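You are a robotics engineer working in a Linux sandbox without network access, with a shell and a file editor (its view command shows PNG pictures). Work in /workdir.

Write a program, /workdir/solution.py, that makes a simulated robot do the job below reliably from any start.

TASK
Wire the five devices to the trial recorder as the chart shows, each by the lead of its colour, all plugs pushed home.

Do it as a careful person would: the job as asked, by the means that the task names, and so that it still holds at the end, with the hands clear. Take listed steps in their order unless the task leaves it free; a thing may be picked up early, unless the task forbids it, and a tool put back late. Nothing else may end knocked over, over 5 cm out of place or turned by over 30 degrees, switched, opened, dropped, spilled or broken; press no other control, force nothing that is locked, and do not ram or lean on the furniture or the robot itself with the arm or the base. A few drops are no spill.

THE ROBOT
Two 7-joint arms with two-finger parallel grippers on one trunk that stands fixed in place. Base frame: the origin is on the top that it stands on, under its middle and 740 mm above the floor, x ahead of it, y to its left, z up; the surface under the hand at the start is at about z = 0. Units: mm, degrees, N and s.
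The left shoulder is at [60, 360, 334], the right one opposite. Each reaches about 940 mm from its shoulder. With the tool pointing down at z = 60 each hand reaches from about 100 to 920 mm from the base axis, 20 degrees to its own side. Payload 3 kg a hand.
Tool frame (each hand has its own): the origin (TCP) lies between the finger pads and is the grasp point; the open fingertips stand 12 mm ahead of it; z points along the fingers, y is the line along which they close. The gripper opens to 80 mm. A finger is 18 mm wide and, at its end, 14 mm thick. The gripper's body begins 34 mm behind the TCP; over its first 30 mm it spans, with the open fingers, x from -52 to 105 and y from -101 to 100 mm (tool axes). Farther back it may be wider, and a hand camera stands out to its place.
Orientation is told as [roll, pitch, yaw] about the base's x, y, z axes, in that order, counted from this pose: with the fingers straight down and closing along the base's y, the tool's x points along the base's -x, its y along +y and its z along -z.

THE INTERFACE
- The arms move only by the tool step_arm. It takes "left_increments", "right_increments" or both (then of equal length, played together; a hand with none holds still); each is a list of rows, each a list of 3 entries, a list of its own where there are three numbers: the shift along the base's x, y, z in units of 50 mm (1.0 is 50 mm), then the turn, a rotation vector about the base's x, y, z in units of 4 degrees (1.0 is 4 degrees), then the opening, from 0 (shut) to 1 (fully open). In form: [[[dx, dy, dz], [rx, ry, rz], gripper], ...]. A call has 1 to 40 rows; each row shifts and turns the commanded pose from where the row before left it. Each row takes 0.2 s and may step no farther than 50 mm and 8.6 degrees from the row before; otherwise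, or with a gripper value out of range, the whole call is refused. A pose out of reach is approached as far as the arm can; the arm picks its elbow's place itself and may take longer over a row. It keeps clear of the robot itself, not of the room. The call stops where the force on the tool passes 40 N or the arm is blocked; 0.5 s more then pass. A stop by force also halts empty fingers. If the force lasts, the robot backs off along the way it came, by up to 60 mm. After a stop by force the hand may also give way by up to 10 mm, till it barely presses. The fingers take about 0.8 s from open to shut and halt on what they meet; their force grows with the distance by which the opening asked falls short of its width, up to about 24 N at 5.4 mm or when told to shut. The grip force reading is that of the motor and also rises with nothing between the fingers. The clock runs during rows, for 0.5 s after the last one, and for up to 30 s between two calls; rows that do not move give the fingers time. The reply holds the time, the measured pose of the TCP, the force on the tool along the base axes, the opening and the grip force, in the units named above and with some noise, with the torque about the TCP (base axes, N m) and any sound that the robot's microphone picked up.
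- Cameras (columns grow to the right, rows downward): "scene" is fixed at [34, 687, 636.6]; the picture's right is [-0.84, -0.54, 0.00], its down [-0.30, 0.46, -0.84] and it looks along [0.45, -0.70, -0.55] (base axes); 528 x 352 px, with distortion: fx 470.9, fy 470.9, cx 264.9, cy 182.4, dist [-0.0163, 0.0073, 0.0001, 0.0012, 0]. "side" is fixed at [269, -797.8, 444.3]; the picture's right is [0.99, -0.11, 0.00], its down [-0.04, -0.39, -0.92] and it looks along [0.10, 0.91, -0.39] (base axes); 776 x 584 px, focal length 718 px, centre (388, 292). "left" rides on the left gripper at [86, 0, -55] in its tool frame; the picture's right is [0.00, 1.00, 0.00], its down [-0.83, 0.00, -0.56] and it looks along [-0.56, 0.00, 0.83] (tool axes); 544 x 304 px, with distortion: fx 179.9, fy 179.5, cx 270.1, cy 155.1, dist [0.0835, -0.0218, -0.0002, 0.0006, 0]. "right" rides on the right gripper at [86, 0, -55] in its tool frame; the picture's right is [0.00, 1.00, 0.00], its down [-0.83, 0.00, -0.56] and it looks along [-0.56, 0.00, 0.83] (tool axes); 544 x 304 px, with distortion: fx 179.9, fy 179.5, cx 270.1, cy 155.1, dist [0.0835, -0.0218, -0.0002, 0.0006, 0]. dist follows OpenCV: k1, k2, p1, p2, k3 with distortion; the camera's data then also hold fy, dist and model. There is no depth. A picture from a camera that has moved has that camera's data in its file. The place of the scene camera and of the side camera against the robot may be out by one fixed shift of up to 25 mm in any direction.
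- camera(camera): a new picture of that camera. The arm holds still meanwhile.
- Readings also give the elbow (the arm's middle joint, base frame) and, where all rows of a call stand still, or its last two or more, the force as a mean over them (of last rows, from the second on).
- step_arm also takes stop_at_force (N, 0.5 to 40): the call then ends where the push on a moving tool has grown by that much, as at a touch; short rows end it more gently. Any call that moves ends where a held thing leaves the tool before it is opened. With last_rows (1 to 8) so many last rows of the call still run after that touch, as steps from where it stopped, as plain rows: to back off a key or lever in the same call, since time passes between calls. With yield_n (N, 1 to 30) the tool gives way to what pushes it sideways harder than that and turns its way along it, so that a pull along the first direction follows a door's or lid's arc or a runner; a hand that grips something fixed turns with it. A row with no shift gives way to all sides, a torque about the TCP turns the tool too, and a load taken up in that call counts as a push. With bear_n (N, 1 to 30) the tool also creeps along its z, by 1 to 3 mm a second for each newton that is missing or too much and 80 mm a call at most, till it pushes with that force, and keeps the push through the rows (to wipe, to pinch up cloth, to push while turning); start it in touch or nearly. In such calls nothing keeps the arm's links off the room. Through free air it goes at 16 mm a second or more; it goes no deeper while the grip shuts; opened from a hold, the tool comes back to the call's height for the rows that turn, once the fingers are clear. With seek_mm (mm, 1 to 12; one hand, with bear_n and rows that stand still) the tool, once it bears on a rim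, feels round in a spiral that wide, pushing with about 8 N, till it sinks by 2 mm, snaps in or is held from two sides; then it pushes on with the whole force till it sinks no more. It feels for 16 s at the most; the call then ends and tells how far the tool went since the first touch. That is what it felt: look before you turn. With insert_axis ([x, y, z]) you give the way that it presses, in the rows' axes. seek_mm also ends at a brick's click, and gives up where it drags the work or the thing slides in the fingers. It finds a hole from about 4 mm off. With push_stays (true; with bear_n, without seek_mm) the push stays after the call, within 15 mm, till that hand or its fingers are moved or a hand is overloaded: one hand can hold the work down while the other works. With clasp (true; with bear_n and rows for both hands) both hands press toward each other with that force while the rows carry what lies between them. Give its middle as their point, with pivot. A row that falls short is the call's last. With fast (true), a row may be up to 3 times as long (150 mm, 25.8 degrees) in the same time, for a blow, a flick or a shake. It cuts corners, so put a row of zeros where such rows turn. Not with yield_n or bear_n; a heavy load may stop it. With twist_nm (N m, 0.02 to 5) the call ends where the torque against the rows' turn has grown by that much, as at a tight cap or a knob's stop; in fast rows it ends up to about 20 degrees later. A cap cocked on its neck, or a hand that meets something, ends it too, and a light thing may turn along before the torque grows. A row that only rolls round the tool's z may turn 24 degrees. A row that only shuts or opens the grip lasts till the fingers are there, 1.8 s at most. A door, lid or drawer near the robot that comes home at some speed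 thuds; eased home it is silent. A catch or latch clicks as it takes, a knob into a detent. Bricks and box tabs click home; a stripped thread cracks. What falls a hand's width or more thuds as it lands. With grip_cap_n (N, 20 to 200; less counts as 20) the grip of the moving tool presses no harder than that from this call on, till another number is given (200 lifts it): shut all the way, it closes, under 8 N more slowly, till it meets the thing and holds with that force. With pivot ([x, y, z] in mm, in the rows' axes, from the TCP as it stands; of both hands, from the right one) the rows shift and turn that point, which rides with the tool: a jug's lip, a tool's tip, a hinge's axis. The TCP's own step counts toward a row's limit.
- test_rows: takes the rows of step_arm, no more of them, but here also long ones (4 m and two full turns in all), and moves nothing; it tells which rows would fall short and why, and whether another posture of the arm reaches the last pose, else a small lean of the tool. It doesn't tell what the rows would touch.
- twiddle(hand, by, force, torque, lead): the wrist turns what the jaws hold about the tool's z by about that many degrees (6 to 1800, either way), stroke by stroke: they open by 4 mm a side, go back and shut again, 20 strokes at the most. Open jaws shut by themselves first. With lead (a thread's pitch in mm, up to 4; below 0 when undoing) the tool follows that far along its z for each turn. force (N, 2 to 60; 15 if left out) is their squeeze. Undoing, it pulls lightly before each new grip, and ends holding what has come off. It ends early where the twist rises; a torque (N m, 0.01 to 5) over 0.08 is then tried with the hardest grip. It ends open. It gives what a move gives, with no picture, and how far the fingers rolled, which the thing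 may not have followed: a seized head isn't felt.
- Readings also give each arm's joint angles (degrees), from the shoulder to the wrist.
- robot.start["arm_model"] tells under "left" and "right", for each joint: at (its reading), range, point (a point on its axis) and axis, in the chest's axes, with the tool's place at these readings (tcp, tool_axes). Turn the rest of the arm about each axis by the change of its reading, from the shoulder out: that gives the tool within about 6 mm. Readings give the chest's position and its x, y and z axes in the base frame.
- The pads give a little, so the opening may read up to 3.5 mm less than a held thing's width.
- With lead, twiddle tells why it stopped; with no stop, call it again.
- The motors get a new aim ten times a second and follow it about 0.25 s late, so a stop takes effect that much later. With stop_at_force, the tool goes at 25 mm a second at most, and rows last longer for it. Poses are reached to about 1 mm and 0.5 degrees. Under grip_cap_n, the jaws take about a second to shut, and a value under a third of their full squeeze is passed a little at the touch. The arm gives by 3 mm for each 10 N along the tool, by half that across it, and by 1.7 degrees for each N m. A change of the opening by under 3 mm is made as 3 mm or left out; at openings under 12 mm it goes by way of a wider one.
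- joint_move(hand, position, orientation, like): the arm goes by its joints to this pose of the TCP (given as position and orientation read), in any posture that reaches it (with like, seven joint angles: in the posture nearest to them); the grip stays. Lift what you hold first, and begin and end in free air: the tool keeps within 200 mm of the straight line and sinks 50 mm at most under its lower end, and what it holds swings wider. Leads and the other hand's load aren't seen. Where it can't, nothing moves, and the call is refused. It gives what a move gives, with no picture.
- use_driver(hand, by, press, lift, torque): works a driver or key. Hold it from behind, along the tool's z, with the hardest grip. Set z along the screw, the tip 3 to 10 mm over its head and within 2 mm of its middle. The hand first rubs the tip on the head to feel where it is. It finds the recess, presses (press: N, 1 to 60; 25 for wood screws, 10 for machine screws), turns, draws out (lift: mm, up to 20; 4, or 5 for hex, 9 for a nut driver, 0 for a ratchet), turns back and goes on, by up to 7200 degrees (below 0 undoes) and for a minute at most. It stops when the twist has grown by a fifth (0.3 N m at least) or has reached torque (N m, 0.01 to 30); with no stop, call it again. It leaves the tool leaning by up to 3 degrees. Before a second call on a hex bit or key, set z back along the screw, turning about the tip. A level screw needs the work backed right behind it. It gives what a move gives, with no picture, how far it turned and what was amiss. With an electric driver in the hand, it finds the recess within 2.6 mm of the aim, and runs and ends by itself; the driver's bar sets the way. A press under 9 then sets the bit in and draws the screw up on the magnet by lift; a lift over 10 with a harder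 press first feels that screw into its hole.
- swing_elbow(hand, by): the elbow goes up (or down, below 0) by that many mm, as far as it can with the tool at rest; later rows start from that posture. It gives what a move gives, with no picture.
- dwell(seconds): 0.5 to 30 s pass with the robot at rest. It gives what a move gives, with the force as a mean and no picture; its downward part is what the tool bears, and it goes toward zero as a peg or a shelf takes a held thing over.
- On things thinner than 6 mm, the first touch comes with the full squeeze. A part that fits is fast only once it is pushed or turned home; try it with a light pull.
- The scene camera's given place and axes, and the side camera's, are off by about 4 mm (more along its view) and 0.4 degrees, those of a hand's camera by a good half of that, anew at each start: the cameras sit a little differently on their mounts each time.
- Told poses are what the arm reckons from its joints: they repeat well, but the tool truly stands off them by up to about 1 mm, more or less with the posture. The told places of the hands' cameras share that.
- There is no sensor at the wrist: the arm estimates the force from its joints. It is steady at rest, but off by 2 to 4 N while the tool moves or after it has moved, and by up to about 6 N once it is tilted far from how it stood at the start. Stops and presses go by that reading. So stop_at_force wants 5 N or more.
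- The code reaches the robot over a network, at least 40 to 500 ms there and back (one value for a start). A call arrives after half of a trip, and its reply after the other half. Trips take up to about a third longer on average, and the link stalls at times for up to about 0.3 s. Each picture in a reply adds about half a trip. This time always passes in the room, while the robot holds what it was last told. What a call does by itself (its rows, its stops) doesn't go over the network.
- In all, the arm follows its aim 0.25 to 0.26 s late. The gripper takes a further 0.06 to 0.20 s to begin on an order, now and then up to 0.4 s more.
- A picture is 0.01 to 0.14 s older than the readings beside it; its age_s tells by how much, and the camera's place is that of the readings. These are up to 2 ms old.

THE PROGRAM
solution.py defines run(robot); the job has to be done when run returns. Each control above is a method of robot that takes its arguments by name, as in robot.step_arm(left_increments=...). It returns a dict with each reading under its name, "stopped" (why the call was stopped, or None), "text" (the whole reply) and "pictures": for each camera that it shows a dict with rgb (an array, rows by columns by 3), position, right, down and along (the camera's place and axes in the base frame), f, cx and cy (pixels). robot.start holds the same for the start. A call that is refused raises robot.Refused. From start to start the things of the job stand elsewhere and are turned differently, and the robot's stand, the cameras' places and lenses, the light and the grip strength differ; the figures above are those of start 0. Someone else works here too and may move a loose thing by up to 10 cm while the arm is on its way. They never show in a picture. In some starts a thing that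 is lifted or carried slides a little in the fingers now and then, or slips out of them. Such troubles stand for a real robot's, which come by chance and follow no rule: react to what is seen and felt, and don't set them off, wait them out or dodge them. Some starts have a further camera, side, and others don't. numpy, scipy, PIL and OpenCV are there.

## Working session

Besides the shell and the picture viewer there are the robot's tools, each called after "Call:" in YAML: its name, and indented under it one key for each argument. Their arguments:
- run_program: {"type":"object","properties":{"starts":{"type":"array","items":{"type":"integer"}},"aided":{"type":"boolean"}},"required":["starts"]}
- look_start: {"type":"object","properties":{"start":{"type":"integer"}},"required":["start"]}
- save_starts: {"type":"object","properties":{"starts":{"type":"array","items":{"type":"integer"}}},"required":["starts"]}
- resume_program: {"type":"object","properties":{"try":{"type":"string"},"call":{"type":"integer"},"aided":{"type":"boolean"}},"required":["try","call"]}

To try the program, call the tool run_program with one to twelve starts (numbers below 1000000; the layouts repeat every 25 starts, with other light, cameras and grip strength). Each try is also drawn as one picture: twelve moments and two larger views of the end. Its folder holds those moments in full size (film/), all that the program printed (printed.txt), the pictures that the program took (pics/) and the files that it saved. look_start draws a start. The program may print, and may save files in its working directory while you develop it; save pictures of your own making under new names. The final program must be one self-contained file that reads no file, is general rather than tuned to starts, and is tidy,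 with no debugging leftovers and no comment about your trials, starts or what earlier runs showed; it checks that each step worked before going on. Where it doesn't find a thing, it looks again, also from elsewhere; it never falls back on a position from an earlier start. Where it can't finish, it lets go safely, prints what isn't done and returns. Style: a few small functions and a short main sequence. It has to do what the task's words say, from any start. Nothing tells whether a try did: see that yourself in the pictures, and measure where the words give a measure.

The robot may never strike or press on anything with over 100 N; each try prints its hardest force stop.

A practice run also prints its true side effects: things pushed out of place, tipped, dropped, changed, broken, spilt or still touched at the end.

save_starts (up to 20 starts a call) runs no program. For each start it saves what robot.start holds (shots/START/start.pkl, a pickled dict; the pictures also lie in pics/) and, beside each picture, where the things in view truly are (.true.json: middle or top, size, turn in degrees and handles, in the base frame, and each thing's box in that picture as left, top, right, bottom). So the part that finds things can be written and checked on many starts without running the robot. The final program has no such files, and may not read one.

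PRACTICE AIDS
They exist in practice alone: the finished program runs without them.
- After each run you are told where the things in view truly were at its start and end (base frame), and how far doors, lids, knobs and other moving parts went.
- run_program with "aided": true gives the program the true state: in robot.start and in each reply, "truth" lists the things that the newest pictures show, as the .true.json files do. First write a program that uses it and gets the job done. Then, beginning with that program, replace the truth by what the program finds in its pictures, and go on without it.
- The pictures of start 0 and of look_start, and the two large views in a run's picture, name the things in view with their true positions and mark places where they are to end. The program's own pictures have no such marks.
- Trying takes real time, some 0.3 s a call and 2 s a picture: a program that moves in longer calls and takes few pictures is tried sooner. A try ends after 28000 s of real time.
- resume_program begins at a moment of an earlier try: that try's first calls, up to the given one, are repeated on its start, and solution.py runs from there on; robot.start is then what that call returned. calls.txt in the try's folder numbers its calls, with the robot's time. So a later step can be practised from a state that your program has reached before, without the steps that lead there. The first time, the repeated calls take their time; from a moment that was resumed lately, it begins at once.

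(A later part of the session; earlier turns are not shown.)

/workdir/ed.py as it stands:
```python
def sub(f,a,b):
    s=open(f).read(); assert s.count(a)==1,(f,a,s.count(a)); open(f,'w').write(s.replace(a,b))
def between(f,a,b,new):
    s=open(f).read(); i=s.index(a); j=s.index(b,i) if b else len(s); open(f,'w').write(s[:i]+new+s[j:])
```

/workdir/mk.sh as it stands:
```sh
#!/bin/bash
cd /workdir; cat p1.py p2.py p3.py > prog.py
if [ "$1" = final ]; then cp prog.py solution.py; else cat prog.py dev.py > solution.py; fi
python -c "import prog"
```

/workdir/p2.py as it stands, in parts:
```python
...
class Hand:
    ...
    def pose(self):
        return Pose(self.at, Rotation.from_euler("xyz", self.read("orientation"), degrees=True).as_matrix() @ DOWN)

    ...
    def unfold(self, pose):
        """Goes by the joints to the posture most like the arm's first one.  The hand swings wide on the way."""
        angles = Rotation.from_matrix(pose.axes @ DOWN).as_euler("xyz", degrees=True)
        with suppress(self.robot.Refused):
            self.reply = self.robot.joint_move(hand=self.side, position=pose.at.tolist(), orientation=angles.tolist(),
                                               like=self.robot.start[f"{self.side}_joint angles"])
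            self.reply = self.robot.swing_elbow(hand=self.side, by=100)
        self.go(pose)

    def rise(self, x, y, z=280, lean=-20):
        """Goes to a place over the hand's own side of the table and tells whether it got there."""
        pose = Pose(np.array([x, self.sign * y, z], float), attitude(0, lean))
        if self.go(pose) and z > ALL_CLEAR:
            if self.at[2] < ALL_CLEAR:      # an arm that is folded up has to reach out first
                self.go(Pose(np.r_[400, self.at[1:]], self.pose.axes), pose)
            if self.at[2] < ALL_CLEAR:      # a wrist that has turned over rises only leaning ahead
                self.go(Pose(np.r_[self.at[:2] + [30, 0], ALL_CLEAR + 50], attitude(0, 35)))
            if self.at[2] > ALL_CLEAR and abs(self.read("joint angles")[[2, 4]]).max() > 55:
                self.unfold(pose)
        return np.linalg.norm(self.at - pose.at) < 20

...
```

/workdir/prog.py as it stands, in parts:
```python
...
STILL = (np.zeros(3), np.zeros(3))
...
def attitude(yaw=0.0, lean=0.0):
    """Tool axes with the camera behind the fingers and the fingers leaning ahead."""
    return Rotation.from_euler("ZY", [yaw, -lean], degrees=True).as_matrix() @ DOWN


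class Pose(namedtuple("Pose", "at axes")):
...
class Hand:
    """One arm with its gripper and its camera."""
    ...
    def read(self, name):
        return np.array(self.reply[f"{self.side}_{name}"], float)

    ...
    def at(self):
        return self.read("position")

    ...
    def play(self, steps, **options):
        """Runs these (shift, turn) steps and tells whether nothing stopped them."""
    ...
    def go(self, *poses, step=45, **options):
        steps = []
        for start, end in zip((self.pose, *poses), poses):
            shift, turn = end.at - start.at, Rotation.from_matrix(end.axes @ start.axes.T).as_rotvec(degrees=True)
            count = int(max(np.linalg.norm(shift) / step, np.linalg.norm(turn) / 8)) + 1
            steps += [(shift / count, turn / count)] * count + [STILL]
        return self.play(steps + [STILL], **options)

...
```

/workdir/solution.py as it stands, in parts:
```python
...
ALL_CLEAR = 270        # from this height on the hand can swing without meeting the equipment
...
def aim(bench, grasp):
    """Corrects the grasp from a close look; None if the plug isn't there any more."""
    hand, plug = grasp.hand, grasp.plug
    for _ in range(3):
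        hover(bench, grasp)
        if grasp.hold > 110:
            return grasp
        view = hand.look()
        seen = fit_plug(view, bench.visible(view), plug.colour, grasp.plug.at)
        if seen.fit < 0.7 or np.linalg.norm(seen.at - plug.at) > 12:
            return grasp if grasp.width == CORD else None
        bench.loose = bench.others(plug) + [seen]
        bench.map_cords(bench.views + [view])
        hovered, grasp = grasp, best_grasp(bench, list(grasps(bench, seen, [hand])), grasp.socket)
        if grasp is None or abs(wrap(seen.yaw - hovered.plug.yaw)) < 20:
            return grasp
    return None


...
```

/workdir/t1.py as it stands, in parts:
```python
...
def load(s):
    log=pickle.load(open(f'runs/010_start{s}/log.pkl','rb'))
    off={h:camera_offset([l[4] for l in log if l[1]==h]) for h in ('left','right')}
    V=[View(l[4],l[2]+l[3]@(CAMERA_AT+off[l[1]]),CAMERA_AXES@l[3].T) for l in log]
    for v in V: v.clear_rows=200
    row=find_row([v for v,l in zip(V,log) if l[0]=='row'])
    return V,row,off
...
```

```bash
cd /workdir; python sm.py 030_start76 030_start78 030_start82 030_start84 030_start85 '030_start9*' | cut -c1-200
```

```text
== runs/030_start76
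  ok: p8:blu(329,271)>(302,256) recMIC devMIC devHEAT recHEAT devCAM
p26 h5/5 r blu (333,246) y2 s0 l6 h64 c0 ~recCAM back38 w2.5 lay(294,296)
p29 h5/5 r blu (303,236) y-37 s0 l10 h16 c0 recCAM back23 w16.1 ok
  ok: recSCREEN*
p35 h7/7 r bla (337,-111) y-42 s0 l16 h26 c261 devSCREEN back20 w20.1 ok
  ok: recSTOP devSTOP
p44 h10/10 PdMIC PdCAM PdHEA PrHEA PrMIC PrCAM PrSCR PrSTO PdSTO PdSCR
p46 h10/10
== runs/030_start78
  ok: p8:blu(322,198)>(298,208) recMIC devMIC devHEAT recHEAT recSCREEN devSCREEN recSTOP devSTOP devCAM
p38 h9/9 r blu (331,196) y-2 s0 l6 h64 c0 ~recCAM back53 w2.7 lay(258,228)
  ok: recCAM
p44 h10/10 PdMIC PdCAM PdHEA PrHEA PrMIC PrCAM PrSCR PrSTO PdSTO PdSCR
p46 h10/10
== runs/030_start82
  ok: recMIC
p11 h1/1 l gre (379,167) y42 s0 l10 h26 c256 devMIC back17 w13.8 ok
  ok: devCAM recCAM p20:red(383,-305)>(378,-320) p23:red(379,-257)>(466,-248) p26:red(447,-250)>(434,-384) devSCREEN recSCREEN devHEAT recHEAT
p41 h8/8 l red (420,-348) y16 s0 l6 h164 c0 ~recSTOP back70 w2.7 NOTAKE
  ok: p43:red(430,-382)>(422,-428)~ recSTOP devSTOP
p52 h10/10 PdMIC PdCAM PdHEA PrHEA PrMIC PrCAM PrSCR PrSTO PdSTO PdSCR
p54 h10/10
== runs/030_start84
  ok: p8:red(451,-307)>(430,-216) recSCREEN devSCREEN
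p17 h2/2 r gre (358,155) y-37 s0 l6 h54 c0 ~aside back35 w2.7 lay(374,216)
  ok: devHEAT recHEAT recSTOP devSTOP recCAM p35:blu(447,300)>(422,280)~
p38 h7/7 l blu (416,272) y50 s0 l22 h26 c196 devCAM w16.2 NOSNAP
p41 h7/8 PdCAMFALSE
p43 h7/8 SNAP PdCAM
p45 h8/8 r gre (357,121) y-24 s25 l6 h214 c73 ~recMIC back130 w0.0 NOTAKE
p47 h8/8 r gre (356,122) y-25 s0 l6 h184 c2 ~recMIC back130 w2.9 NOTAKE
p49 h8/8 r gre (333,203) y-9 s0 l6 h54 c0 ~devMIC back46 w2.7 lay(386,300)
  ok: devMIC
p55 h9/9 r gre (311,151) y-13 s25 l6 h54 c0 ~recMIC back80 w2.5 lay(238,204)
  ok: recMIC
p61 h10/10 PdMIC PdCAM PdHEA PrHEA PrMIC PrCAM PrSCR PrSTO !force(464,-195,39) PdSTO PdSCR
p63 h10/10
== runs/030_start85
  ok: recMIC devMIC* p14:red(449,-285)>(422,-344) recSCREEN devSCREEN devHEAT
p26 h5/5 l ora (426,-124) y-53 s12 l16 h16 c0 recHEAT w16.2 NOSNAP
p29 h5/6 SNAP PrHEA
  ok: recSTOP devSTOP
p37 h8/8 r blu (338,261) y27 s0 l6 h64 c0 ~recCAM w3.0 lay(326,248)
  ok: devCAM
p43 h9/9 r blu (350,240) y8 s0 l10 h26 c144 recCAM back17 w16.2 ok
p46 h10/10 PdMIC PdCAM PdHEA PrHEA PrMIC PrCAM PrSCR PrSTO PdSTO PdSCR
p48 h10/10
== runs/030_start92
  ok: recCAM devCAM recMIC devMIC devHEAT recHEAT p26:red(410,-198)>(418,-296) recSCREEN devSCREEN recSTOP devSTOP*
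p41 h10/10 PdMIC PdCAM PdHEA PrHEA PrMIC PrCAM PrSCR PrSTO PdSTO PdSCR
p43 h10/10
== runs/030_start94
p8 h0/0 r red (465,-154) y33 s0 l6 h64 c0 ~aside w3.0 lay(422,-244)
  ok: recSCREEN devSCREEN p17:gre(383,280)>(402,280) devHEAT recHEAT recSTOP devSTOP
p32 h6/6 r blu (392,327) y-8 s0 l27 h26 c2 recCAM back11 w16.1 ok
  ok: devCAM
p38 h8/8 r gre (377,233) y-8 s0 l10 h21 c6 recMIC back26 w13.8 ok
p41 h9/9 l gre (425,294) y14 s12 l10 h16 c829 devMIC back53 w13.6 !force(429,413,84) NOTIN !force(424,417,84) !force(425,398,25) lay(374,500)
p44 h7/9 PdHEA PrCAM
  ok: devMIC
p49 h10/10 PdMIC PdCAM PdHEA PrHEA PrMIC PrCAM PrSCR PrSTO PdSTO PdSCR
p51 h10/10
== runs/030_start95
  ok: p8:red(345,-229)>(402,-188)
p11 h0/0 r bla (452,-93) y-32 s0 l22 h26 c0 devSCREEN back11 w20.0 ok
  ok: p14:ora(364,-133)>(322,-80) recSCREEN p20:ora(375,50)>(354,20) recCAM
p26 h3/3 l blu (393,292) y67 s0 l22 h26 c0 devCAM w16.2 !force(479,271,47) ok NORISE(406.4,290.3,147.8) NORISE(402.8,291.0,171.9) NOSURVEY (402.8,291.0,171.9) (410.0,-189.6,280.0) NORISE(403.6,290.9,1
p35 h4/4 NORISE(401.9,302.7,266.2) r ora (328,-81) y-21 s0 l10 h16 c0 ~aside w16.2 lay(342,-40) NORISE(403.4,302.3,267.6) NORISE(403.4,301.9,269.8)
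  ok: recSTOP devSTOP recMIC devMIC devHEAT recHEAT
p56 h10/10 PdMIC PdCAM PdHEA PrHEA PrMIC PrCAM PrSCR PrSTO PdSTO PdSCR
p58 h10/10
== runs/030_start96
  ok: p8:blu(419,357)>(422,268) p11:red(392,-221)>(450,-184) devSCREEN recSCREEN recSTOP devSTOP
p26 h3/4 PrSCR
p28 h4/4 r gre (364,179) y13 s0 l6 h54 c0 ~aside back71 w2.9 lay(266,128)
p31 h4/4 r gre (351,226) y6 s0 l6 h54 c0 ~aside back41 w2.9 lay(394,324)
  ok: devHEAT recHEAT devMIC recMIC
p46 h8/8 r blu (482,256) y-19 s0 l6 h154 c0 ~recCAM back80 w3.2 NOTAKE
p48 h8/8 l blu (406,275) y-12 s0 l10 h21 c9 recCAM back11 w16.6 !force(436,87,88) NOTIN lay(434,312)
p51 h8/8 l blu (436,312) y9 s0 l6 h74 c0 ~recCAM back80 w2.9 NOTAKE NORISE(324.7,280.4,225.6)
p54 h8/8 r blu (367,290) y2 s0 l10 h16 c0 recCAM back20 w16.3 ok
  ok: devCAM
p60 h9/10 PrMIC
p62 h10/10 PdMIC PdCAM PdHEA PrHEA PrMIC PrCAM PrSCR PrSTO PdSTO PdSCR
p64 h10/10
== runs/030_start97
  ok: p8:blu(474,323)>(422,220) recMIC devMIC devHEAT recHEAT p23:red(403,-255)>(422,-344) recSCREEN devSCREEN recSTOP devSTOP
p38 h8/8 l blu (456,368) y20 s0 l6 h64 c25 ~devCAM back55 w2.8 lay(422,436)
  ok: devCAM
p44 h9/9 r blu (430,215) y-18 s0 l6 h54 c0 ~recCAM back44 w2.8 !force(360,239,20) !force(365,233,58) NOTAKE
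p47 h9/9 r blu (422,207) y-31 s0 l6 h54 c0 ~recCAM back50 w2.8 !force(362,242,17) !force(366,235,71) NOTAKE
p50 h9/9 r blu (412,208) y-34 s0 l6 h54 c0 ~recCAM back44 w2.8 !force(362,242,17) !force(364,238,45) NOTAKE
p53 h9/9 l blu (405,209) y-38 s-12 l10 h26 c302 recCAM back38 w16.4 !force(372,239,89) NOTAKE
p56 h9/9 l blu (391,218) y-53 s0 l10 h16 c0 recCAM back23 w16.4 ok
p59 h10/10 PdMIC PdCAM PdHEA PrHEA PrMIC PrCAM PrSCR PrSTO PdSTO PdSCR
p61 h10/10
```

```bash
cd /workdir; grep -n -A62 "aim pic28" runs/030_start95/dev.txt | cut -c1-170; grep -B3 -A3 "force(464\|464.*-19[45].*stopped" runs/030_start84/dev.txt | tail -20 | cut -c1-150
```

```text
64: aim pic28 left blue (393.6,292.4) yaw67 fit0.92 skew0 lean22 hold26 op30 c0 cost59 -> devCAM
65-   grip (387.1,280.0,15.9) w 16.2 F (-1.4,0.2,-0.9)
66- take True 16.2
67-   .t354 (461.8,269.2,44.4) F (-2.1,0.3,0.9) w 16.2  
68-   .t356 (461.3,270.1,43.3) F (-0.9,1.9,0.3) w 16.2  
69-   .t359 (476.0,270.2,43.7) F (-4.1,0.2,1.7) w 16.2  stopped in row 2 (left hand): it sank and bears again, or is held from
70-   .t360 (476.0,270.2,43.8) F (-10.1,-0.2,3.2) w 16.2  
71-   .t362 (476.2,270.2,44.0) F (-16.4,1.6,2.2) w 16.2  
72-   .t363 (480.5,270.0,43.9) F (-9.1,0.5,-0.8) w 16.2 snap 
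73-   .t364 (480.5,270.1,44.0) F (-4.0,-0.4,-2.3) w 16.2  
74-   .t367 (479.8,271.4,47.0) F (-6.0,1.6,0.9) w 29.2  stopped in row 1 (left hand): the force on the tool changed by as much
75- plug_in True seated at (480.3,269.7,43.7) HOME
76- * NORISE(406.4,290.3,147.8)
77- * NORISE(402.8,291.0,171.9)
78- * NOSURVEY (402.8,291.0,171.9) (410.0,-189.6,280.0)
79- * NORISE(403.6,290.9,187.8)
80- * NORISE(401.7,291.8,199.7)
81-   .t390 (410.0,-189.8,280.0) F (-0.7,-0.5,-0.7) w 79.9  
82- * NOSURVEY (401.7,291.8,199.7) (410.0,-189.8,280.0)
83- * NORISE(402.9,291.7,207.7)
84- * NORISE(402.6,291.9,217.4)
85-   .t399 (410.0,-189.9,280.0) F (-0.8,-0.6,-0.7) w 79.9  
86- * NOSURVEY (402.6,291.9,217.4) (410.0,-189.9,280.0)
87- * NORISE(403.9,291.5,225.7)
88- * NORISE(403.5,292.3,235.7)
89-   .t408 (410.0,-190.0,280.0) F (-0.7,-0.5,-0.6) w 79.9  
90- * NOSURVEY (403.5,292.3,235.7) (410.0,-190.0,280.0)
91- * NORISE(403.3,293.0,242.0)
92- * NORISE(404.3,293.1,249.8)
93- * NOSURVEY (404.3,293.1,249.8) (410.3,-190.4,279.9)
94- * NORISE(404.6,293.7,254.6)
95- * NORISE(403.1,293.9,258.3)
96-   .t425 (410.2,-190.4,280.0) F (-0.7,-0.2,-0.8) w 79.9  
97- * NOSURVEY (403.1,293.9,258.3) (410.2,-190.4,280.0)
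98- * NORISE(403.0,293.9,260.1)
99- * NORISE(403.2,294.2,263.8)
100-   .t433 (409.7,-189.5,280.0) F (-0.4,-0.8,-1.4) w 79.9  
101-SURVEY pic35 t432 home 4 filled 4 gre(428,168,166) gre(418,122,161) ora(327,-81,-20) ora(354,21,0) red(324,-275,-24) red(401,-191,-9)
102-  out dCAM:1.0 dSCR:0.5 rCAM:1.0 rSCR:0.0
103- * NORISE(401.9,302.7,266.2)
104- plan right orange (327.0,-81.3) yaw-20 fit0.91 skew0 lean10 hold16 op30 c0 cost696 -> ~aside
105- aim pic37 right orange (328.4,-81.8) yaw-21 fit0.96 skew0 lean10 hold16 op30 c0 cost696 -> ~aside
106-   grip (327.3,-81.8,14.7) w 16.2 F (-1.3,-0.4,1.6)
107- take False 16.2
108- LAY (342.0,-40.0,0.0)
109- * NORISE(403.4,302.3,267.6)
110- * NORISE(403.4,301.9,269.8)
111-SURVEY pic38 t472 home 4 filled 4 gre(428,169,164) gre(418,123,160) ora(341,-40,0) ora(354,20,0) red(324,-275,-25) red(400,-191,-9)
112-  out dCAM:1.0 dSCR:0.0 rCAM:1.5 rSCR:1.0
113-   .t484 (380.1,559.9,300.1) F (-1.2,1.9,0.9) w 79.9  
114-   unfold 275.0 [ -48.  -34.   35.  157. -119.  -33.  118.] [ -3. -18. -23. 139. -16.  77. -18.] [380. 560. 300.]
115- plan right red (400.4,-191.3) yaw-9 fit0.90 skew0 lean10 hold16 op28 c0 cost3160 -> recSTOP
116- aim pic40 right red (400.9,-191.0) yaw-9 fit0.96 skew0 lean10 hold16 op28 c0 cost3 -> recSTOP
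117-   grip (399.6,-190.7,15.3) w 13.8 F (-1.4,0.3,1.5)
118- take True 13.8
119-   .t505 (457.0,-96.2,42.7) F (-1.7,0.7,-0.8) w 13.5  
120-   .t506 (456.2,-96.4,42.8) F (-0.9,0.4,-0.9) w 13.5  
121-   .t510 (481.4,-96.2,42.6) F (-3.0,0.5,0.4) w 13.5  stopped in row 2 (right hand): it sank and bears again, or is held fro
122-   .t512 (481.4,-96.2,42.6) F (-9.3,-0.6,2.0) w 13.5  
123-   .t513 (481.7,-96.3,42.8) F (-16.3,0.8,1.5) w 13.5  
124-   .t514 (486.4,-96.0,42.4) F (-10.2,0.8,0.4) w 13.5  
125-   .t515 (488.5,-96.1,42.4) F (-10.3,-0.7,0.1) w 13.5  
126-   .t516 (491.3,-96.0,42.6) F (-10.3,-1.1,0.8) w 13.5 snap 
   .t1059 (466.3,-96.9,40.1) F (-6.2,0.6,0.7) w 10.5  
 PRESS recorder STOP True
   .t1067 (380.0,560.0,300.0) F (0.5,-3.5,2.7) w 23.5  
   .t1076 (464.9,-195.0,39.5) F (-0.3,-1.0,-0.4) w 7.6  stopped in row 7 (right hand): the force on the tool changed by as muc
   .t1078 (465.8,-195.4,39.2) F (-4.5,-3.9,-1.9) w 7.8  
   .t1080 (466.4,-195.7,37.7) F (-8.1,-1.4,-1.6) w 8.4  
   .t1081 (466.7,-195.9,37.8) F (-13.2,0.9,-2.9) w 8.2  
```

```bash
cd /workdir; awk '$2>360 && $2<392' runs/030_start95/calls.txt | tr '\n' ';'; python - <<'E'
import pickle
S=pickle.load(open('shots/4/start.pkl','rb'))
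print(S['arm_model']['left']['range'])
E
cat > x.py <<'E'


def run(robot):
    L = Hand(robot, "left")
    def say(tag): print(tag, L.at, np.round(L.read("orientation")), L.read("joint angles").round(), L.read("elbow").round(), L.reply["stopped"], "|", L.reply["text"][:160].replace("\n", " "))
    L.play([STILL]); say("start")
    for by in (100, 100, -100):
        try:
            L.reply = robot.swing_elbow(hand="left", by=by); say("swing")
        except robot.Refused as e: print(e)
    L.go(Pose(L.at, attitude(0, 35))); say("lean35")
    L.go(Pose(np.r_[L.at[:2], 320], attitude(0, 35))); say("up")
    L.go(Pose(np.r_[L.at[:2], 320], attitude(0, 35))); say("up")
    L.go(Pose(L.at, attitude(0, 55))); say("lean55")
    L.go(Pose(np.r_[L.at[:2], 320], attitude(0, 55))); say("up")
E
cat prog.py x.py > solution.py
```

```text
141 360.5 s step_arm;142 361.6 s step_arm;143 362.8 s step_arm;144 363.9 s step_arm;145 365.5 s step_arm;146 367.1 s step_arm;147 371.7 s step_arm;148 372.5 s step_arm;149 373.7 s step_arm;150 374.6 s step_arm;151 375.8 s step_arm;152 376.5 s step_arm;153 377.3 s step_arm;154 378.5 s step_arm;155 379.2 s step_arm;156 382.0 s step_arm;157 382.1 s camera;158 382.9 s step_arm;159 384.0 s step_arm;160 384.8 s step_arm;161 385.9 s step_arm;162 386.7 s step_arm;163 387.5 s step_arm;164 388.6 s step_arm;165 389.4 s step_arm;166 390.5 s step_arm;167 390.6 s camera;168 391.4 s step_arm;[[-164.0, 164.0], [-99.0, 99.0], [-164.0, 164.0], [6.0, 174.0], [-164.0, 164.0], [-33.0, 179.0], [-209.0, 119.0]]
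```

Call:
resume_program:
  try: "030_start95"
  call: 147

```text
start 95: the program ran to its end; ended at 383 s after 9 calls; force stops 0; side effects: none; picture: runs/031_start95/film.png
truly, at the start (base frame, mm): green lead middle [309.0, 170.0, 3.0]; green plug middle [442.0, 165.0, 8.0], turned -103.0 degrees; green plug middle [432.0, 118.0, 8.0], turned -103.0 degrees; blue lead middle [268.0, 357.0, 3.0]; blue plug middle [384.0, 308.0, 7.0], turned -124.0 degrees; blue plug middle [357.0, 268.0, 7.0], turned -124.0 degrees; orange lead middle [251.0, 41.0, 4.0]; orange plug middle [377.0, 52.0, 7.0], turned -96.0 degrees; orange plug middle [369.0, -2.0, 7.0], turned -99.0 degrees; red lead middle [224.0, -202.0, 3.0]; red plug middle [354.0, -234.0, 8.0], turned -114.0 degrees; red plug middle [335.0, -278.0, 8.0], turned -114.0 degrees; black lead middle [366.0, -7.0, 3.0]; black plug middle [481.0, -54.0, 6.0], turned -124.0 degrees; black plug middle [452.0, -93.0, 6.0], turned -122.0 degrees; wiring chart middle [736.0, 32.0, 173.0], turned -88.0 degrees
truly, at the end (base frame, mm): green lead middle [309.0, 169.0, 3.0]; green plug middle [442.0, 165.0, 8.0], turned -103.0 degrees; green plug middle [432.0, 118.0, 8.0], turned -103.0 degrees; blue lead middle [396.0, 135.0, 18.0]; blue plug middle [495.0, 270.0, 35.0], turned -90.0 degrees; blue plug middle [495.0, 0.0, 34.0], turned -91.0 degrees; orange lead middle [226.0, -3.0, 3.0]; orange plug middle [357.0, 20.0, 7.0], turned -91.0 degrees; orange plug middle [331.0, -83.0, 7.0], turned -111.0 degrees; red lead middle [258.0, -179.0, 3.0]; red plug middle [411.0, -192.0, 8.0], turned -99.0 degrees; red plug middle [335.0, -279.0, 8.0], turned -113.0 degrees; black lead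 middle [394.0, -178.0, 19.0]; black plug middle [493.0, -48.0, 36.0], turned -89.0 degrees; black plug middle [493.0, -309.0, 35.0], turned -91.0 degrees; wiring chart middle [736.0, 32.0, 173.0], turned -88.0 degrees
start [435.2 294.7  83.9] [-0. -8.  0.] [-118.  -35.  115.  142. -109.  -33.  119.] [223. 209. 574.] None | t: 372.7 left_position: [435.2, 294.7, 83.9] left_orientation: [-0.2, -8.5, 0.3] left_ft_force: [-1.2, 2.4, -1.0] left_mean force: [-1.22, 1.8, -0.36] left_wris
swing [435.2 294.7  83.9] [-0. -8.  0.] [-118.  -35.  115.  142. -109.  -33.  119.] [223. 209. 574.] None | t: 373.6 left_position: [435.2, 294.7, 83.9] left_orientation: [-0.2, -8.5, 0.3] left_ft_force: [-1.2, 2.3, -0.7] left_wrist_torque: [-0.08, -0.09, -0.1] left_g
swing [435.2 294.7  83.9] [-0. -8.  0.] [-118.  -35.  115.  142. -109.  -33.  119.] [223. 209. 574.] None | t: 374.4 left_position: [435.2, 294.7, 83.9] left_orientation: [-0.2, -8.5, 0.2] left_ft_force: [-1.2, 2.4, -0.7] left_wrist_torque: [-0.07, -0.09, -0.11] left_
swing [435.2 294.7  83.9] [-0. -8.  0.] [-118.  -35.  115.  142. -109.  -33.  119.] [223. 209. 574.] None | t: 375.3 left_position: [435.2, 294.7, 83.9] left_orientation: [-0.2, -8.5, 0.2] left_ft_force: [-1.2, 2.3, -0.6] left_wrist_torque: [-0.07, -0.07, -0.1] left_g
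lean35 [435.3 294.8  84.7] [ -0. -28.  -0.] [-121.  -22.  131.  170.  -16.  -33.   32.] [199. 249. 608.] None | t: 377.0 left_position: [435.3, 294.8, 84.7] left_orientation: [-0.2, -27.6, -0.2] left_ft_force: [-1.0, -0.4, 1.7] left_wrist_torque: [0.15, -0.07, -0.1] left_
up [435.5 294.9 319.6] [  0. -35.   0.] [-133.   23.  162.  146.  134.  -33. -117.] [ 44. 416. 655.] None | t: 379.7 left_position: [435.5, 294.9, 319.6] left_orientation: [0.2, -34.9, 0.0] left_ft_force: [-1.9, 0.8, 1.2] left_mean force: [-2.55, 0.45, 1.58] left_wris
up [435.5 294.9 319.7] [  0. -35.   0.] [-133.   23.  162.  146.  134.  -33. -117.] [ 44. 416. 655.] None | t: 380.9 left_position: [435.5, 294.9, 319.7] left_orientation: [0.2, -34.9, 0.0] left_ft_force: [-1.9, 0.7, 1.5] left_mean force: [-2.01, 0.85, 1.27] left_wris
lean55 [437.6 295.9 319.4] [ -0. -47.  -0.] [-127.   30.  164.  163.   94.  -33.  -73.] [ 25. 444. 648.] None | t: 382.1 left_position: [437.6, 295.9, 319.4] left_orientation: [-0.5, -47.0, -0.2] left_ft_force: [-0.2, 1.2, 1.6] left_wrist_torque: [-0.21, 0.15, -0.27] left
up [438.3 296.8 319. ] [ -1. -48.   0.] [-128.   30.  164.  164.   92.  -32.  -70.] [ 23. 444. 647.] None | t: 382.8 left_position: [438.3, 296.8, 319.0] left_orientation: [-0.6, -47.7, 0.0] left_ft_force: [-2.4, 1.2, 0.2] left_wrist_torque: [-0.03, 0.08, -0.03] left_
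```

```bash
cd /workdir; python - <<'E'
from ed import *
sub('p2.py','''                self.go(Pose(np.r_[self.at[:2] + [30, 0], ALL_CLEAR + 50], attitude(0, 35)))
''','''                self.go(Pose(self.at, attitude(0, 35)))
                self.go(Pose(np.r_[self.at[:2], ALL_CLEAR + 50], attitude(0, 35)))
''')
E
cat > x.py <<'E'


_go = Hand.go
def _g(self, *p, **k):
    r = _go(self, *p, **k); print("  go", p[-1].at.round(), "->", self.at, np.round(self.read("orientation")), self.read("joint angles").round(), self.reply["stopped"]); return r
Hand.go = _g
def run(robot):
    hands = [Hand(robot, "left"), Hand(robot, "right")]
    L = min(hands, key=lambda h: h.at[2]); print(L.side, L.at, L.read("joint angles"))
    for _ in range(4):
        if L.rise(410, 190): break
        print("NORISE")
E
./mk.sh final; cat x.py >> solution.py; awk '$2>718 && $2<740' runs/028_start64/calls.txt | tr '\n' ';'; echo;  awk '$2>679 && $2<695' runs/028_start68/calls.txt | tr '\n' ';'
```

```text
294 719.6 s step_arm;295 721.0 s step_arm;296 726.1 s step_arm;297 727.4 s step_arm;298 728.3 s step_arm;299 729.3 s step_arm;300 730.5 s step_arm;301 731.6 s step_arm;302 732.5 s step_arm;303 733.5 s step_arm;304 734.3 s step_arm;305 736.5 s step_arm;306 736.7 s camera;307 737.5 s step_arm;308 738.6 s step_arm;309 739.4 s step_arm;
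281 680.1 s step_arm;282 681.3 s step_arm;283 682.8 s step_arm;284 686.6 s step_arm;285 687.9 s step_arm;286 689.4 s step_arm;287 690.6 s step_arm;288 691.8 s step_arm;289 692.6 s step_arm;290 693.4 s step_arm;291 694.6 s step_arm;
```

Call:
resume_program:
  try: "030_start95"
  call: 147

```text
start 95: the program ran to its end; ended at 382 s after 7 calls; force stops 0; side effects: none; picture: runs/032_start95/film.png
truly, at the start (base frame, mm): green lead middle [309.0, 170.0, 3.0]; green plug middle [442.0, 165.0, 8.0], turned -103.0 degrees; green plug middle [432.0, 118.0, 8.0], turned -103.0 degrees; blue lead middle [268.0, 357.0, 3.0]; blue plug middle [384.0, 308.0, 7.0], turned -124.0 degrees; blue plug middle [357.0, 268.0, 7.0], turned -124.0 degrees; orange lead middle [251.0, 41.0, 4.0]; orange plug middle [377.0, 52.0, 7.0], turned -96.0 degrees; orange plug middle [369.0, -2.0, 7.0], turned -99.0 degrees; red lead middle [224.0, -202.0, 3.0]; red plug middle [354.0, -234.0, 8.0], turned -114.0 degrees; red plug middle [335.0, -278.0, 8.0], turned -114.0 degrees; black lead middle [366.0, -7.0, 3.0]; black plug middle [481.0, -54.0, 6.0], turned -124.0 degrees; black plug middle [452.0, -93.0, 6.0], turned -122.0 degrees; wiring chart middle [736.0, 32.0, 173.0], turned -88.0 degrees
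truly, at the end (base frame, mm): green lead middle [309.0, 169.0, 3.0]; green plug middle [442.0, 165.0, 8.0], turned -103.0 degrees; green plug middle [432.0, 118.0, 8.0], turned -103.0 degrees; blue lead middle [396.0, 135.0, 18.0]; blue plug middle [495.0, 270.0, 35.0], turned -90.0 degrees; blue plug middle [495.0, 0.0, 34.0], turned -91.0 degrees; orange lead middle [226.0, -3.0, 3.0]; orange plug middle [357.0, 20.0, 7.0], turned -91.0 degrees; orange plug middle [331.0, -83.0, 7.0], turned -111.0 degrees; red lead middle [258.0, -179.0, 3.0]; red plug middle [411.0, -192.0, 8.0], turned -99.0 degrees; red plug middle [335.0, -279.0, 8.0], turned -113.0 degrees; black lead middle [394.0, -178.0, 19.0]; black plug middle [493.0, -48.0, 36.0], turned -89.0 degrees; black plug middle [493.0, -309.0, 35.0], turned -91.0 degrees; wiring chart middle [736.0, 32.0, 173.0], turned -88.0 degrees
left [434.9 295.1  84. ] [-117.6  -34.8  114.7  142.2 -108.9  -32.7  119.1]
  go [410. 190. 280.] -> [434.2 294.1  84.9] [-0. -8. -0.] [-117.  -35.  114.  142. -109.  -33.  119.] None
  go [410. 190. 280.] -> [399.8 289.2  94.7] [-0. -8. -0.] [-109.  -32.  108.  148. -110.  -33.  119.] None
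  go [400. 289.  95.] -> [399.7 289.4  94. ] [ -0. -15.  -0.] [-129.   -9.  126.  159.  -97.   -8.   96.] None
  go [400. 289. 320.] -> [399.5 289.3 320.1] [ -0. -35.   0.] [-131.   65.  140.  172.  -69.   49.   59.] None
  go [410. 190. 280.] -> [409.7 189.9 280.1] [ 0. 20.  0.] [-111.   18.  135.  139.   -4.   72.   30.] None
```

Call:
resume_program:
  try: "028_start64"
  call: 296

```text
start 64: the program ran to its end; ended at 749 s after 11 calls; force stops 0; side effects: none; picture: runs/033_start64/film.png
truly, at the start (base frame, mm): green lead middle [311.0, 153.0, 3.0]; green plug middle [436.0, 201.0, 8.0], turned -79.0 degrees; green plug middle [444.0, 154.0, 8.0], turned -79.0 degrees; blue lead middle [310.0, 254.0, 3.0]; blue plug middle [403.0, 338.0, 7.0], turned -59.0 degrees; blue plug middle [428.0, 297.0, 7.0], turned -59.0 degrees; orange lead middle [343.0, -58.0, 3.0]; orange plug middle [454.0, -6.0, 7.0], turned -70.0 degrees; orange plug middle [470.0, -51.0, 7.0], turned -70.0 degrees; red lead middle [332.0, -245.0, 4.0]; red plug middle [458.0, -285.0, 7.0], turned -117.0 degrees; red plug middle [440.0, -327.0, 7.0], turned -122.0 degrees; black lead middle [282.0, -160.0, 3.0]; black plug middle [383.0, -88.0, 6.0], turned -65.0 degrees; black plug middle [401.0, -132.0, 6.0], turned -69.0 degrees; wiring chart middle [730.0, -77.0, 173.0], turned -90.0 degrees
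truly, at the end (base frame, mm): green lead middle [408.0, 201.0, 17.0]; green plug middle [503.0, 355.0, 35.0], turned -90.0 degrees; green plug middle [504.0, 48.0, 35.0], turned -90.0 degrees; blue lead middle [273.0, 378.0, 3.0]; blue plug middle [413.0, 385.0, 7.0], turned -93.0 degrees; blue plug middle [371.0, 326.0, 7.0], turned -93.0 degrees; orange lead middle [375.0, 151.0, 17.0]; orange plug middle [495.0, 185.0, 35.0], turned -90.0 degrees; orange plug middle [495.0, 96.0, 35.0], turned -91.0 degrees; red lead middle [375.0, -142.0, 16.0]; red plug middle [503.0, -96.0, 35.0], turned -90.0 degrees; red plug middle [504.0, -195.0, 35.0], turned -90.0 degrees; black lead middle [299.0, -30.0, 10.0]; black plug middle [493.0, -47.0, 35.0], turned -93.0 degrees; black plug middle [271.0, -101.0, 6.0], turned -125.0 degrees; wiring chart middle [730.0, -77.0, 173.0], turned -90.0 degrees
right [162.9 -72.  123. ] [  1.9  27.8  64.1 139.5 163.2 -32.6 -90.4]
  go [ 410. -190.  280.] -> [170.2 -75.9 128.2] [  2.  16. -10.] [ -2.  27.  66. 140. 164. -33. -92.] None
  go [ 410. -190.  280.] -> [189.2 -76.8 128.5] [  2.  15. -10.] [ -4.  28.  66. 139. 162. -33. -94.] None
  go [189. -77. 128.] -> [189.2 -76.9 128.9] [  1. -29.  -2.] [101.  13.  -4. 154. 119. -33. -24.] None
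  go [189. -77. 320.] -> [189.7 -76.4 185.1] [  1. -31.  -1.] [164.  15. -73. 148. 148. -33. -60.] None
NORISE
  go [ 410. -190.  280.] -> [198.3 -79.7 186.7] [  1. -29.  -1.] [164.  12. -74. 148. 147. -33. -61.] None
  go [ 410. -190.  280.] -> [ 402.1 -104.6  206.8] [  1. -18.  -1.] [  70.   10.  -26.  126.  164.  -33. -122.] None
  go [ 402. -105.  207.] -> [ 401.6 -104.4  206.4] [ -0. -35.   0.] [ 98.   8. -38. 143. 115. -28. -61.] None
  go [ 402. -104.  320.] -> [ 401.6 -104.9  309.9] [  0. -35.  -0.] [ 154.   18. -108.  129.  164.  -33. -119.] None
  go [ 410. -190.  280.] -> [ 410.4 -190.   279.8] [ 0. 20.  0.] [-13. -15.  34. 138.  15.  75.  12.] None
```

Call:
resume_program:
  try: "028_start68"
  call: 284

```text
start 68: the program ran to its end; ended at 700 s after 7 calls; force stops 1, the hardest at 40 N; side effects: none; picture: runs/034_start68/film.png
truly, at the start (base frame, mm): green lead middle [281.0, 179.0, 4.0]; green plug middle [413.0, 201.0, 7.0], turned -91.0 degrees; green plug middle [411.0, 153.0, 7.0], turned -93.0 degrees; blue lead middle [362.0, 282.0, 3.0]; blue plug middle [463.0, 357.0, 7.0], turned -65.0 degrees; blue plug middle [483.0, 314.0, 7.0], turned -64.0 degrees; orange lead middle [344.0, 103.0, 4.0]; orange plug middle [463.0, 63.0, 7.0], turned -115.0 degrees; orange plug middle [440.0, 21.0, 7.0], turned -121.0 degrees; red lead middle [288.0, -208.0, 4.0]; red plug middle [408.0, -264.0, 8.0], turned -128.0 degrees; red plug middle [382.0, -305.0, 8.0], turned -125.0 degrees; black lead middle [329.0, -229.0, 3.0]; black plug middle [420.0, -147.0, 6.0], turned -60.0 degrees; black plug middle [446.0, -189.0, 6.0], turned -60.0 degrees; wiring chart middle [733.0, 0.0, 173.0], turned -90.0 degrees
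truly, at the end (base frame, mm): green lead middle [407.0, 202.0, 21.0]; green plug middle [504.0, 355.0, 35.0], turned -90.0 degrees; green plug middle [503.0, 48.0, 35.0], turned -90.0 degrees; blue lead middle [394.0, 133.0, 20.0]; blue plug middle [494.0, 269.0, 35.0], turned -88.0 degrees; blue plug middle [495.0, 0.0, 35.0], turned -91.0 degrees; orange lead middle [375.0, 143.0, 14.0]; orange plug middle [495.0, 185.0, 35.0], turned -90.0 degrees; orange plug middle [495.0, 97.0, 35.0], turned -92.0 degrees; red lead middle [340.0, -232.0, 4.0]; red plug middle [475.0, -290.0, 7.0], turned -102.0 degrees; red plug middle [398.0, -333.0, 8.0], turned -122.0 degrees; black lead middle [394.0, -177.0, 19.0]; black plug middle [493.0, -48.0, 35.0], turned -89.0 degrees; black plug middle [493.0, -309.0, 35.0], turned -92.0 degrees; wiring chart middle [733.0, 0.0, 173.0], turned -90.0 degrees
left [462.6 355.1  97.1] [-132.3  -32.2  119.8  136.1 -117.7  -32.7  118.4]
  go [410. 190. 280.] -> [461.8 354.   98.3] [-0. -9. -0.] [-132.  -32.  120.  136. -118.  -33.  118.] None
  go [410. 190. 280.] -> [399.9 340.8 112.1] [-0. -7. -0.] [-116.  -28.  106.  147. -119.  -32.  119.] None
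  go [400. 341. 112.] -> [400.3 340.8 113. ] [  0. -18.  -0.] [-132.   -3.  118.  159. -108.   -7.   96.] None
  go [400. 341. 320.] -> [400.9 341.3 277.3] [ -0. -32.  -0.] [ -50.  -34.   33.  157. -124.  -33.  119.] None
  go [410. 190. 280.] -> [410.4 190.4 280.6] [-0. 20. -0.] [  4. -13.  17. 138.  12.  74.  15.] None
```

```bash
cd /workdir; tail -9 runs/034_start68/calls.txt; ls runs/034_start68/film; cat >> solution.py <<'E'
_run = run
def run(robot):
    for name in ("joint_move", "swing_elbow"):
        def w(f=getattr(robot, name), name=name, **k):
            r = f(**k); print(name, r["stopped"], r["left_position"], r["left_orientation"], r["left_joint angles"], r["left_ft_force"], r["left_elbow"], r.get("heard")); return r
        setattr(robot, name, w)
    _run(robot)
E
```

```text
283 682.8 s step_arm
284 686.6 s step_arm
285 687.9 s step_arm
286 689.3 s step_arm
287 690.7 s step_arm
288 693.4 s step_arm
289 696.2 s joint_move
290 697.2 s swing_elbow
291 700.2 s step_arm
00_0s.png
01_26s.png
02_54s.png
03_95s.png
04_129s.png
05_172s.png
06_218s.png
07_273s.png
08_345s.png
09_454s.png
10_562s.png
11_700s.png
```

Call:
resume_program:
  try: "028_start68"
  call: 284

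```text
start 68: the program ran to its end; ended at 700 s after 7 calls; force stops 0; side effects: none; picture: runs/035_start68/film.png
truly, at the start (base frame, mm): green lead middle [281.0, 179.0, 4.0]; green plug middle [413.0, 201.0, 7.0], turned -91.0 degrees; green plug middle [411.0, 153.0, 7.0], turned -93.0 degrees; blue lead middle [362.0, 282.0, 3.0]; blue plug middle [463.0, 357.0, 7.0], turned -65.0 degrees; blue plug middle [483.0, 314.0, 7.0], turned -64.0 degrees; orange lead middle [344.0, 103.0, 4.0]; orange plug middle [463.0, 63.0, 7.0], turned -115.0 degrees; orange plug middle [440.0, 21.0, 7.0], turned -121.0 degrees; red lead middle [288.0, -208.0, 4.0]; red plug middle [408.0, -264.0, 8.0], turned -128.0 degrees; red plug middle [382.0, -305.0, 8.0], turned -125.0 degrees; black lead middle [329.0, -229.0, 3.0]; black plug middle [420.0, -147.0, 6.0], turned -60.0 degrees; black plug middle [446.0, -189.0, 6.0], turned -60.0 degrees; wiring chart middle [733.0, 0.0, 173.0], turned -90.0 degrees
truly, at the end (base frame, mm): green lead middle [407.0, 202.0, 21.0]; green plug middle [504.0, 355.0, 35.0], turned -90.0 degrees; green plug middle [503.0, 48.0, 35.0], turned -90.0 degrees; blue lead middle [394.0, 133.0, 20.0]; blue plug middle [494.0, 269.0, 35.0], turned -88.0 degrees; blue plug middle [495.0, 0.0, 35.0], turned -91.0 degrees; orange lead middle [375.0, 143.0, 14.0]; orange plug middle [495.0, 185.0, 35.0], turned -90.0 degrees; orange plug middle [495.0, 97.0, 35.0], turned -92.0 degrees; red lead middle [340.0, -232.0, 4.0]; red plug middle [475.0, -290.0, 7.0], turned -102.0 degrees; red plug middle [398.0, -333.0, 8.0], turned -122.0 degrees; black lead middle [394.0, -177.0, 19.0]; black plug middle [493.0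, -48.0, 35.0], turned -89.0 degrees; black plug middle [493.0, -309.0, 35.0], turned -92.0 degrees; wiring chart middle [733.0, 0.0, 173.0], turned -90.0 degrees
left [462.6 355.1  97.1] [-132.3  -32.2  119.8  136.1 -117.7  -32.7  118.4]
  go [410. 190. 280.] -> [461.4 353.3  97.8] [-0. -9. -0.] [-132.  -32.  120.  136. -118.  -33.  118.] None
  go [410. 190. 280.] -> [400.6 340.8 112.2] [-0. -7. -0.] [-116.  -28.  106.  147. -119.  -33.  118.] None
  go [401. 341. 112.] -> [400.4 340.1 112.6] [ -0. -17.  -0.] [-126.   -3.  113.  160. -104.   -7.   93.] None
  go [400. 340. 320.] -> [400.5 341.2 277.1] [  0. -32.  -0.] [ -50.  -34.   33.  157. -123.  -33.  119.] None
joint_move None [409.5, 190.4, 280.2] [-0.2, 20.0, 0.0] [-71.4, 64.1, 107.1, 135.2, -41.8, 91.1, 65.0] [-0.9, -1.1, -0.5] [222.0, 594.1, 494.0] None
swing_elbow None [409.8, 190.3, 279.9] [-0.2, 20.1, 0.1] [-81.5, 41.3, 110.3, 137.3, -25.7, 78.8, 49.8] [-0.6, -0.8, 0.2] [164.0, 534.2, 590.1] None
  go [410. 190. 280.] -> [410.3 189.4 279.5] [ 0. 20. -0.] [-81.  41. 110. 137. -26.  79.  50.] None
```

```bash
cd /workdir; python - <<'E'
from ed import *
sub('p2.py','''                self.go(Pose(self.at, attitude(0, 35)))
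                self.go(Pose(np.r_[self.at[:2], ALL_CLEAR + 50], attitude(0, 35)))
''','''                for _ in range(3):
                    self.go(Pose(self.at, attitude(0, 35)))
                    self.go(Pose(np.r_[self.at[:2], 400], attitude(0, 35)))
''')
sub('p2.py','''position=pose.at.tolist(), orientation=angles.tolist(),
                                               like=''','''position=[*pose.at[:2].tolist(), 400],
                                               orientation=angles.tolist(), like=''')
E
cat >> x.py <<'E'
_run = run
def run(robot):
    for name in ("joint_move", "swing_elbow"):
        def w(f=getattr(robot, name), name=name, **k):
            r = f(**k); s = k["hand"]; print(name, r["stopped"], r[s + "_position"], r[s + "_joint angles"], r[s + "_elbow"], r.get("heard")); return r
        setattr(robot, name, w)
    _run(robot)
E
./mk.sh final; cat x.py >> solution.py
```

```text
(no output)
```

Call:
resume_program:
  try: "028_start68"
  call: 284

```text
start 68: the program ran to its end; ended at 706 s after 11 calls; force stops 0; side effects: none; picture: runs/036_start68/film.png
truly, at the start (base frame, mm): green lead middle [281.0, 179.0, 4.0]; green plug middle [413.0, 201.0, 7.0], turned -91.0 degrees; green plug middle [411.0, 153.0, 7.0], turned -93.0 degrees; blue lead middle [362.0, 282.0, 3.0]; blue plug middle [463.0, 357.0, 7.0], turned -65.0 degrees; blue plug middle [483.0, 314.0, 7.0], turned -64.0 degrees; orange lead middle [344.0, 103.0, 4.0]; orange plug middle [463.0, 63.0, 7.0], turned -115.0 degrees; orange plug middle [440.0, 21.0, 7.0], turned -121.0 degrees; red lead middle [288.0, -208.0, 4.0]; red plug middle [408.0, -264.0, 8.0], turned -128.0 degrees; red plug middle [382.0, -305.0, 8.0],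 turned -125.0 degrees; black lead middle [329.0, -229.0, 3.0]; black plug middle [420.0, -147.0, 6.0], turned -60.0 degrees; black plug middle [446.0, -189.0, 6.0], turned -60.0 degrees; wiring chart middle [733.0, 0.0, 173.0], turned -90.0 degrees
truly, at the end (base frame, mm): green lead middle [407.0, 202.0, 21.0]; green plug middle [504.0, 355.0, 35.0], turned -90.0 degrees; green plug middle [503.0, 48.0, 35.0], turned -90.0 degrees; blue lead middle [394.0, 133.0, 20.0]; blue plug middle [494.0, 269.0, 35.0], turned -88.0 degrees; blue plug middle [495.0, 0.0, 35.0], turned -91.0 degrees; orange lead middle [375.0, 143.0, 14.0]; orange plug middle [495.0, 185.0, 35.0], turned -90.0 degrees; orange plug middle [495.0, 97.0, 35.0], turned -92.0 degrees; red lead middle [340.0, -232.0, 4.0]; red plug middle [475.0, -290.0, 7.0], turned -102.0 degrees; red plug middle [398.0, -333.0, 8.0], turned -122.0 degrees; black lead middle [394.0, -177.0, 19.0]; black plug middle [493.0, -48.0, 35.0], turned -89.0 degrees; black plug middle [493.0, -309.0, 35.0], turned -92.0 degrees; wiring chart middle [733.0, 0.0, 173.0], turned -90.0 degrees
left [462.6 355.1  97.1] [-132.3  -32.2  119.8  136.1 -117.7  -32.7  118.4]
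  go [410. 190. 280.] -> [461.4 353.3  97.8] [-0. -9. -0.] [-132.  -32.  120.  136. -118.  -33.  118.] None
  go [410. 190. 280.] -> [400.6 340.8 112.2] [-0. -7. -0.] [-116.  -28.  106.  147. -119.  -33.  118.] None
  go [401. 341. 112.] -> [400.4 340.1 112.6] [ -0. -17.  -0.] [-126.   -3.  113.  160. -104.   -7.   93.] None
  go [400. 340. 400.] -> [400.5 341.  239.9] [ -0. -26.  -0.] [ -61.  -30.   45.  156. -122.  -33.  118.] None
  go [400. 341. 240.] -> [400.5 341.1 239.9] [  0. -35.   0.] [ -43.  -31.   26.  167. -104.  -23.   95.] None
  go [400. 341. 400.] -> [400.2 342.2 295. ] [ -0. -35.  -0.] [ -47.  -37.   28.  158. -123.  -33.  118.] None
  go [400. 342. 295.] -> [400.2 341.9 295. ] [ -0. -35.   0.] [ -47.  -37.   29.  158. -123.  -33.  118.] None
  go [400. 342. 400.] -> [400.2 341.9 295. ] [ -0. -35.   0.] [ -47.  -37.   29.  158. -123.  -33.  118.] None
joint_move None [410.1, 189.6, 399.6] [-2.5, -19.6, 21.5, 125.5, 12.7, 92.3, 14.9] [27.9, 328.1, 656.9] None
swing_elbow None [410.1, 189.5, 399.7] [-2.5, -19.6, 21.5, 125.5, 12.7, 92.3, 14.9] [27.0, 328.0, 657.1] None
  go [410. 190. 280.] -> [409.7 191.  280.6] [ 0. 20.  0.] [ -2. -14.  23. 138.  13.  74.  15.] None
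```

Call:
resume_program:
  try: "030_start95"
  call: 147

```text
start 95: the program ran to its end; ended at 387 s after 11 calls; force stops 0; side effects: none; picture: runs/037_start95/film.png
truly, at the start (base frame, mm): green lead middle [309.0, 170.0, 3.0]; green plug middle [442.0, 165.0, 8.0], turned -103.0 degrees; green plug middle [432.0, 118.0, 8.0], turned -103.0 degrees; blue lead middle [268.0, 357.0, 3.0]; blue plug middle [384.0, 308.0, 7.0], turned -124.0 degrees; blue plug middle [357.0, 268.0, 7.0], turned -124.0 degrees; orange lead middle [251.0, 41.0, 4.0]; orange plug middle [377.0, 52.0, 7.0], turned -96.0 degrees; orange plug middle [369.0, -2.0, 7.0], turned -99.0 degrees; red lead middle [224.0, -202.0, 3.0]; red plug middle [354.0, -234.0, 8.0], turned -114.0 degrees; red plug middle [335.0, -278.0, 8.0], turned -114.0 degrees; black lead middle [366.0, -7.0, 3.0]; black plug middle [481.0, -54.0, 6.0], turned -124.0 degrees; black plug middle [452.0, -93.0, 6.0], turned -122.0 degrees; wiring chart middle [736.0, 32.0, 173.0], turned -88.0 degrees
truly, at the end (base frame, mm): green lead middle [309.0, 169.0, 3.0]; green plug middle [442.0, 165.0, 8.0], turned -103.0 degrees; green plug middle [432.0, 118.0, 8.0], turned -103.0 degrees; blue lead middle [396.0, 135.0, 18.0]; blue plug middle [495.0, 270.0, 35.0], turned -90.0 degrees; blue plug middle [495.0, 0.0, 34.0], turned -91.0 degrees; orange lead middle [226.0, -3.0, 3.0]; orange plug middle [357.0, 20.0, 7.0], turned -91.0 degrees; orange plug middle [331.0, -83.0, 7.0], turned -111.0 degrees; red lead middle [258.0, -179.0, 3.0]; red plug middle [411.0, -192.0, 8.0], turned -99.0 degrees; red plug middle [335.0, -279.0, 8.0], turned -113.0 degrees; black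 lead middle [394.0, -178.0, 19.0]; black plug middle [493.0, -48.0, 36.0], turned -89.0 degrees; black plug middle [493.0, -309.0, 35.0], turned -91.0 degrees; wiring chart middle [736.0, 32.0, 173.0], turned -88.0 degrees
left [434.9 295.1  84. ] [-117.6  -34.8  114.7  142.2 -108.9  -32.7  119.1]
  go [410. 190. 280.] -> [434.2 294.1  84.9] [-0. -8. -0.] [-117.  -35.  114.  142. -109.  -33.  119.] None
  go [410. 190. 280.] -> [399.7 289.3  94.3] [-0. -8. -0.] [-109.  -32.  108.  148. -110.  -32.  119.] None
  go [400. 289.  94.] -> [399.3 289.9  94.6] [ -0. -15.   0.] [-112.  -15.  110.  158.  -96.  -14.   98.] None
  go [399. 290. 400.] -> [399.3 290.  192.3] [ -0. -21.  -0.] [ -70.  -32.   65.  157. -112.  -33.  119.] None
  go [399. 290. 192.] -> [399.6 290.3 192.6] [ -0. -29.   0.] [-55. -29.  51. 166. -94. -24.  99.] None
  go [400. 290. 400.] -> [399.7 291.2 245.3] [ -0. -31.  -0.] [ -54.  -38.   47.  160. -112.  -33.  118.] None
  go [400. 291. 245.] -> [400.  291.4 245.7] [  0. -35.  -0.] [ -48.  -39.   41.  164. -105.  -28.  111.] None
  go [400. 291. 400.] -> [400.2 292.1 272.6] [  0. -36.   0.] [ -48.  -42.   40.  161. -112.  -33.  119.] None
joint_move None [409.7, 190.0, 399.9] [6.2, -19.1, 13.9, 125.9, 10.8, 91.5, 17.1] [30.0, 342.9, 659.1] None
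swing_elbow None [409.8, 190.1, 399.8] [6.2, -19.0, 13.9, 125.9, 10.8, 91.5, 17.1] [30.9, 342.9, 659.0] None
  go [410. 190. 280.] -> [409.8 189.8 280.2] [ 0. 20.  0.] [  7. -13.  15. 138.  11.  74.  16.] None
```

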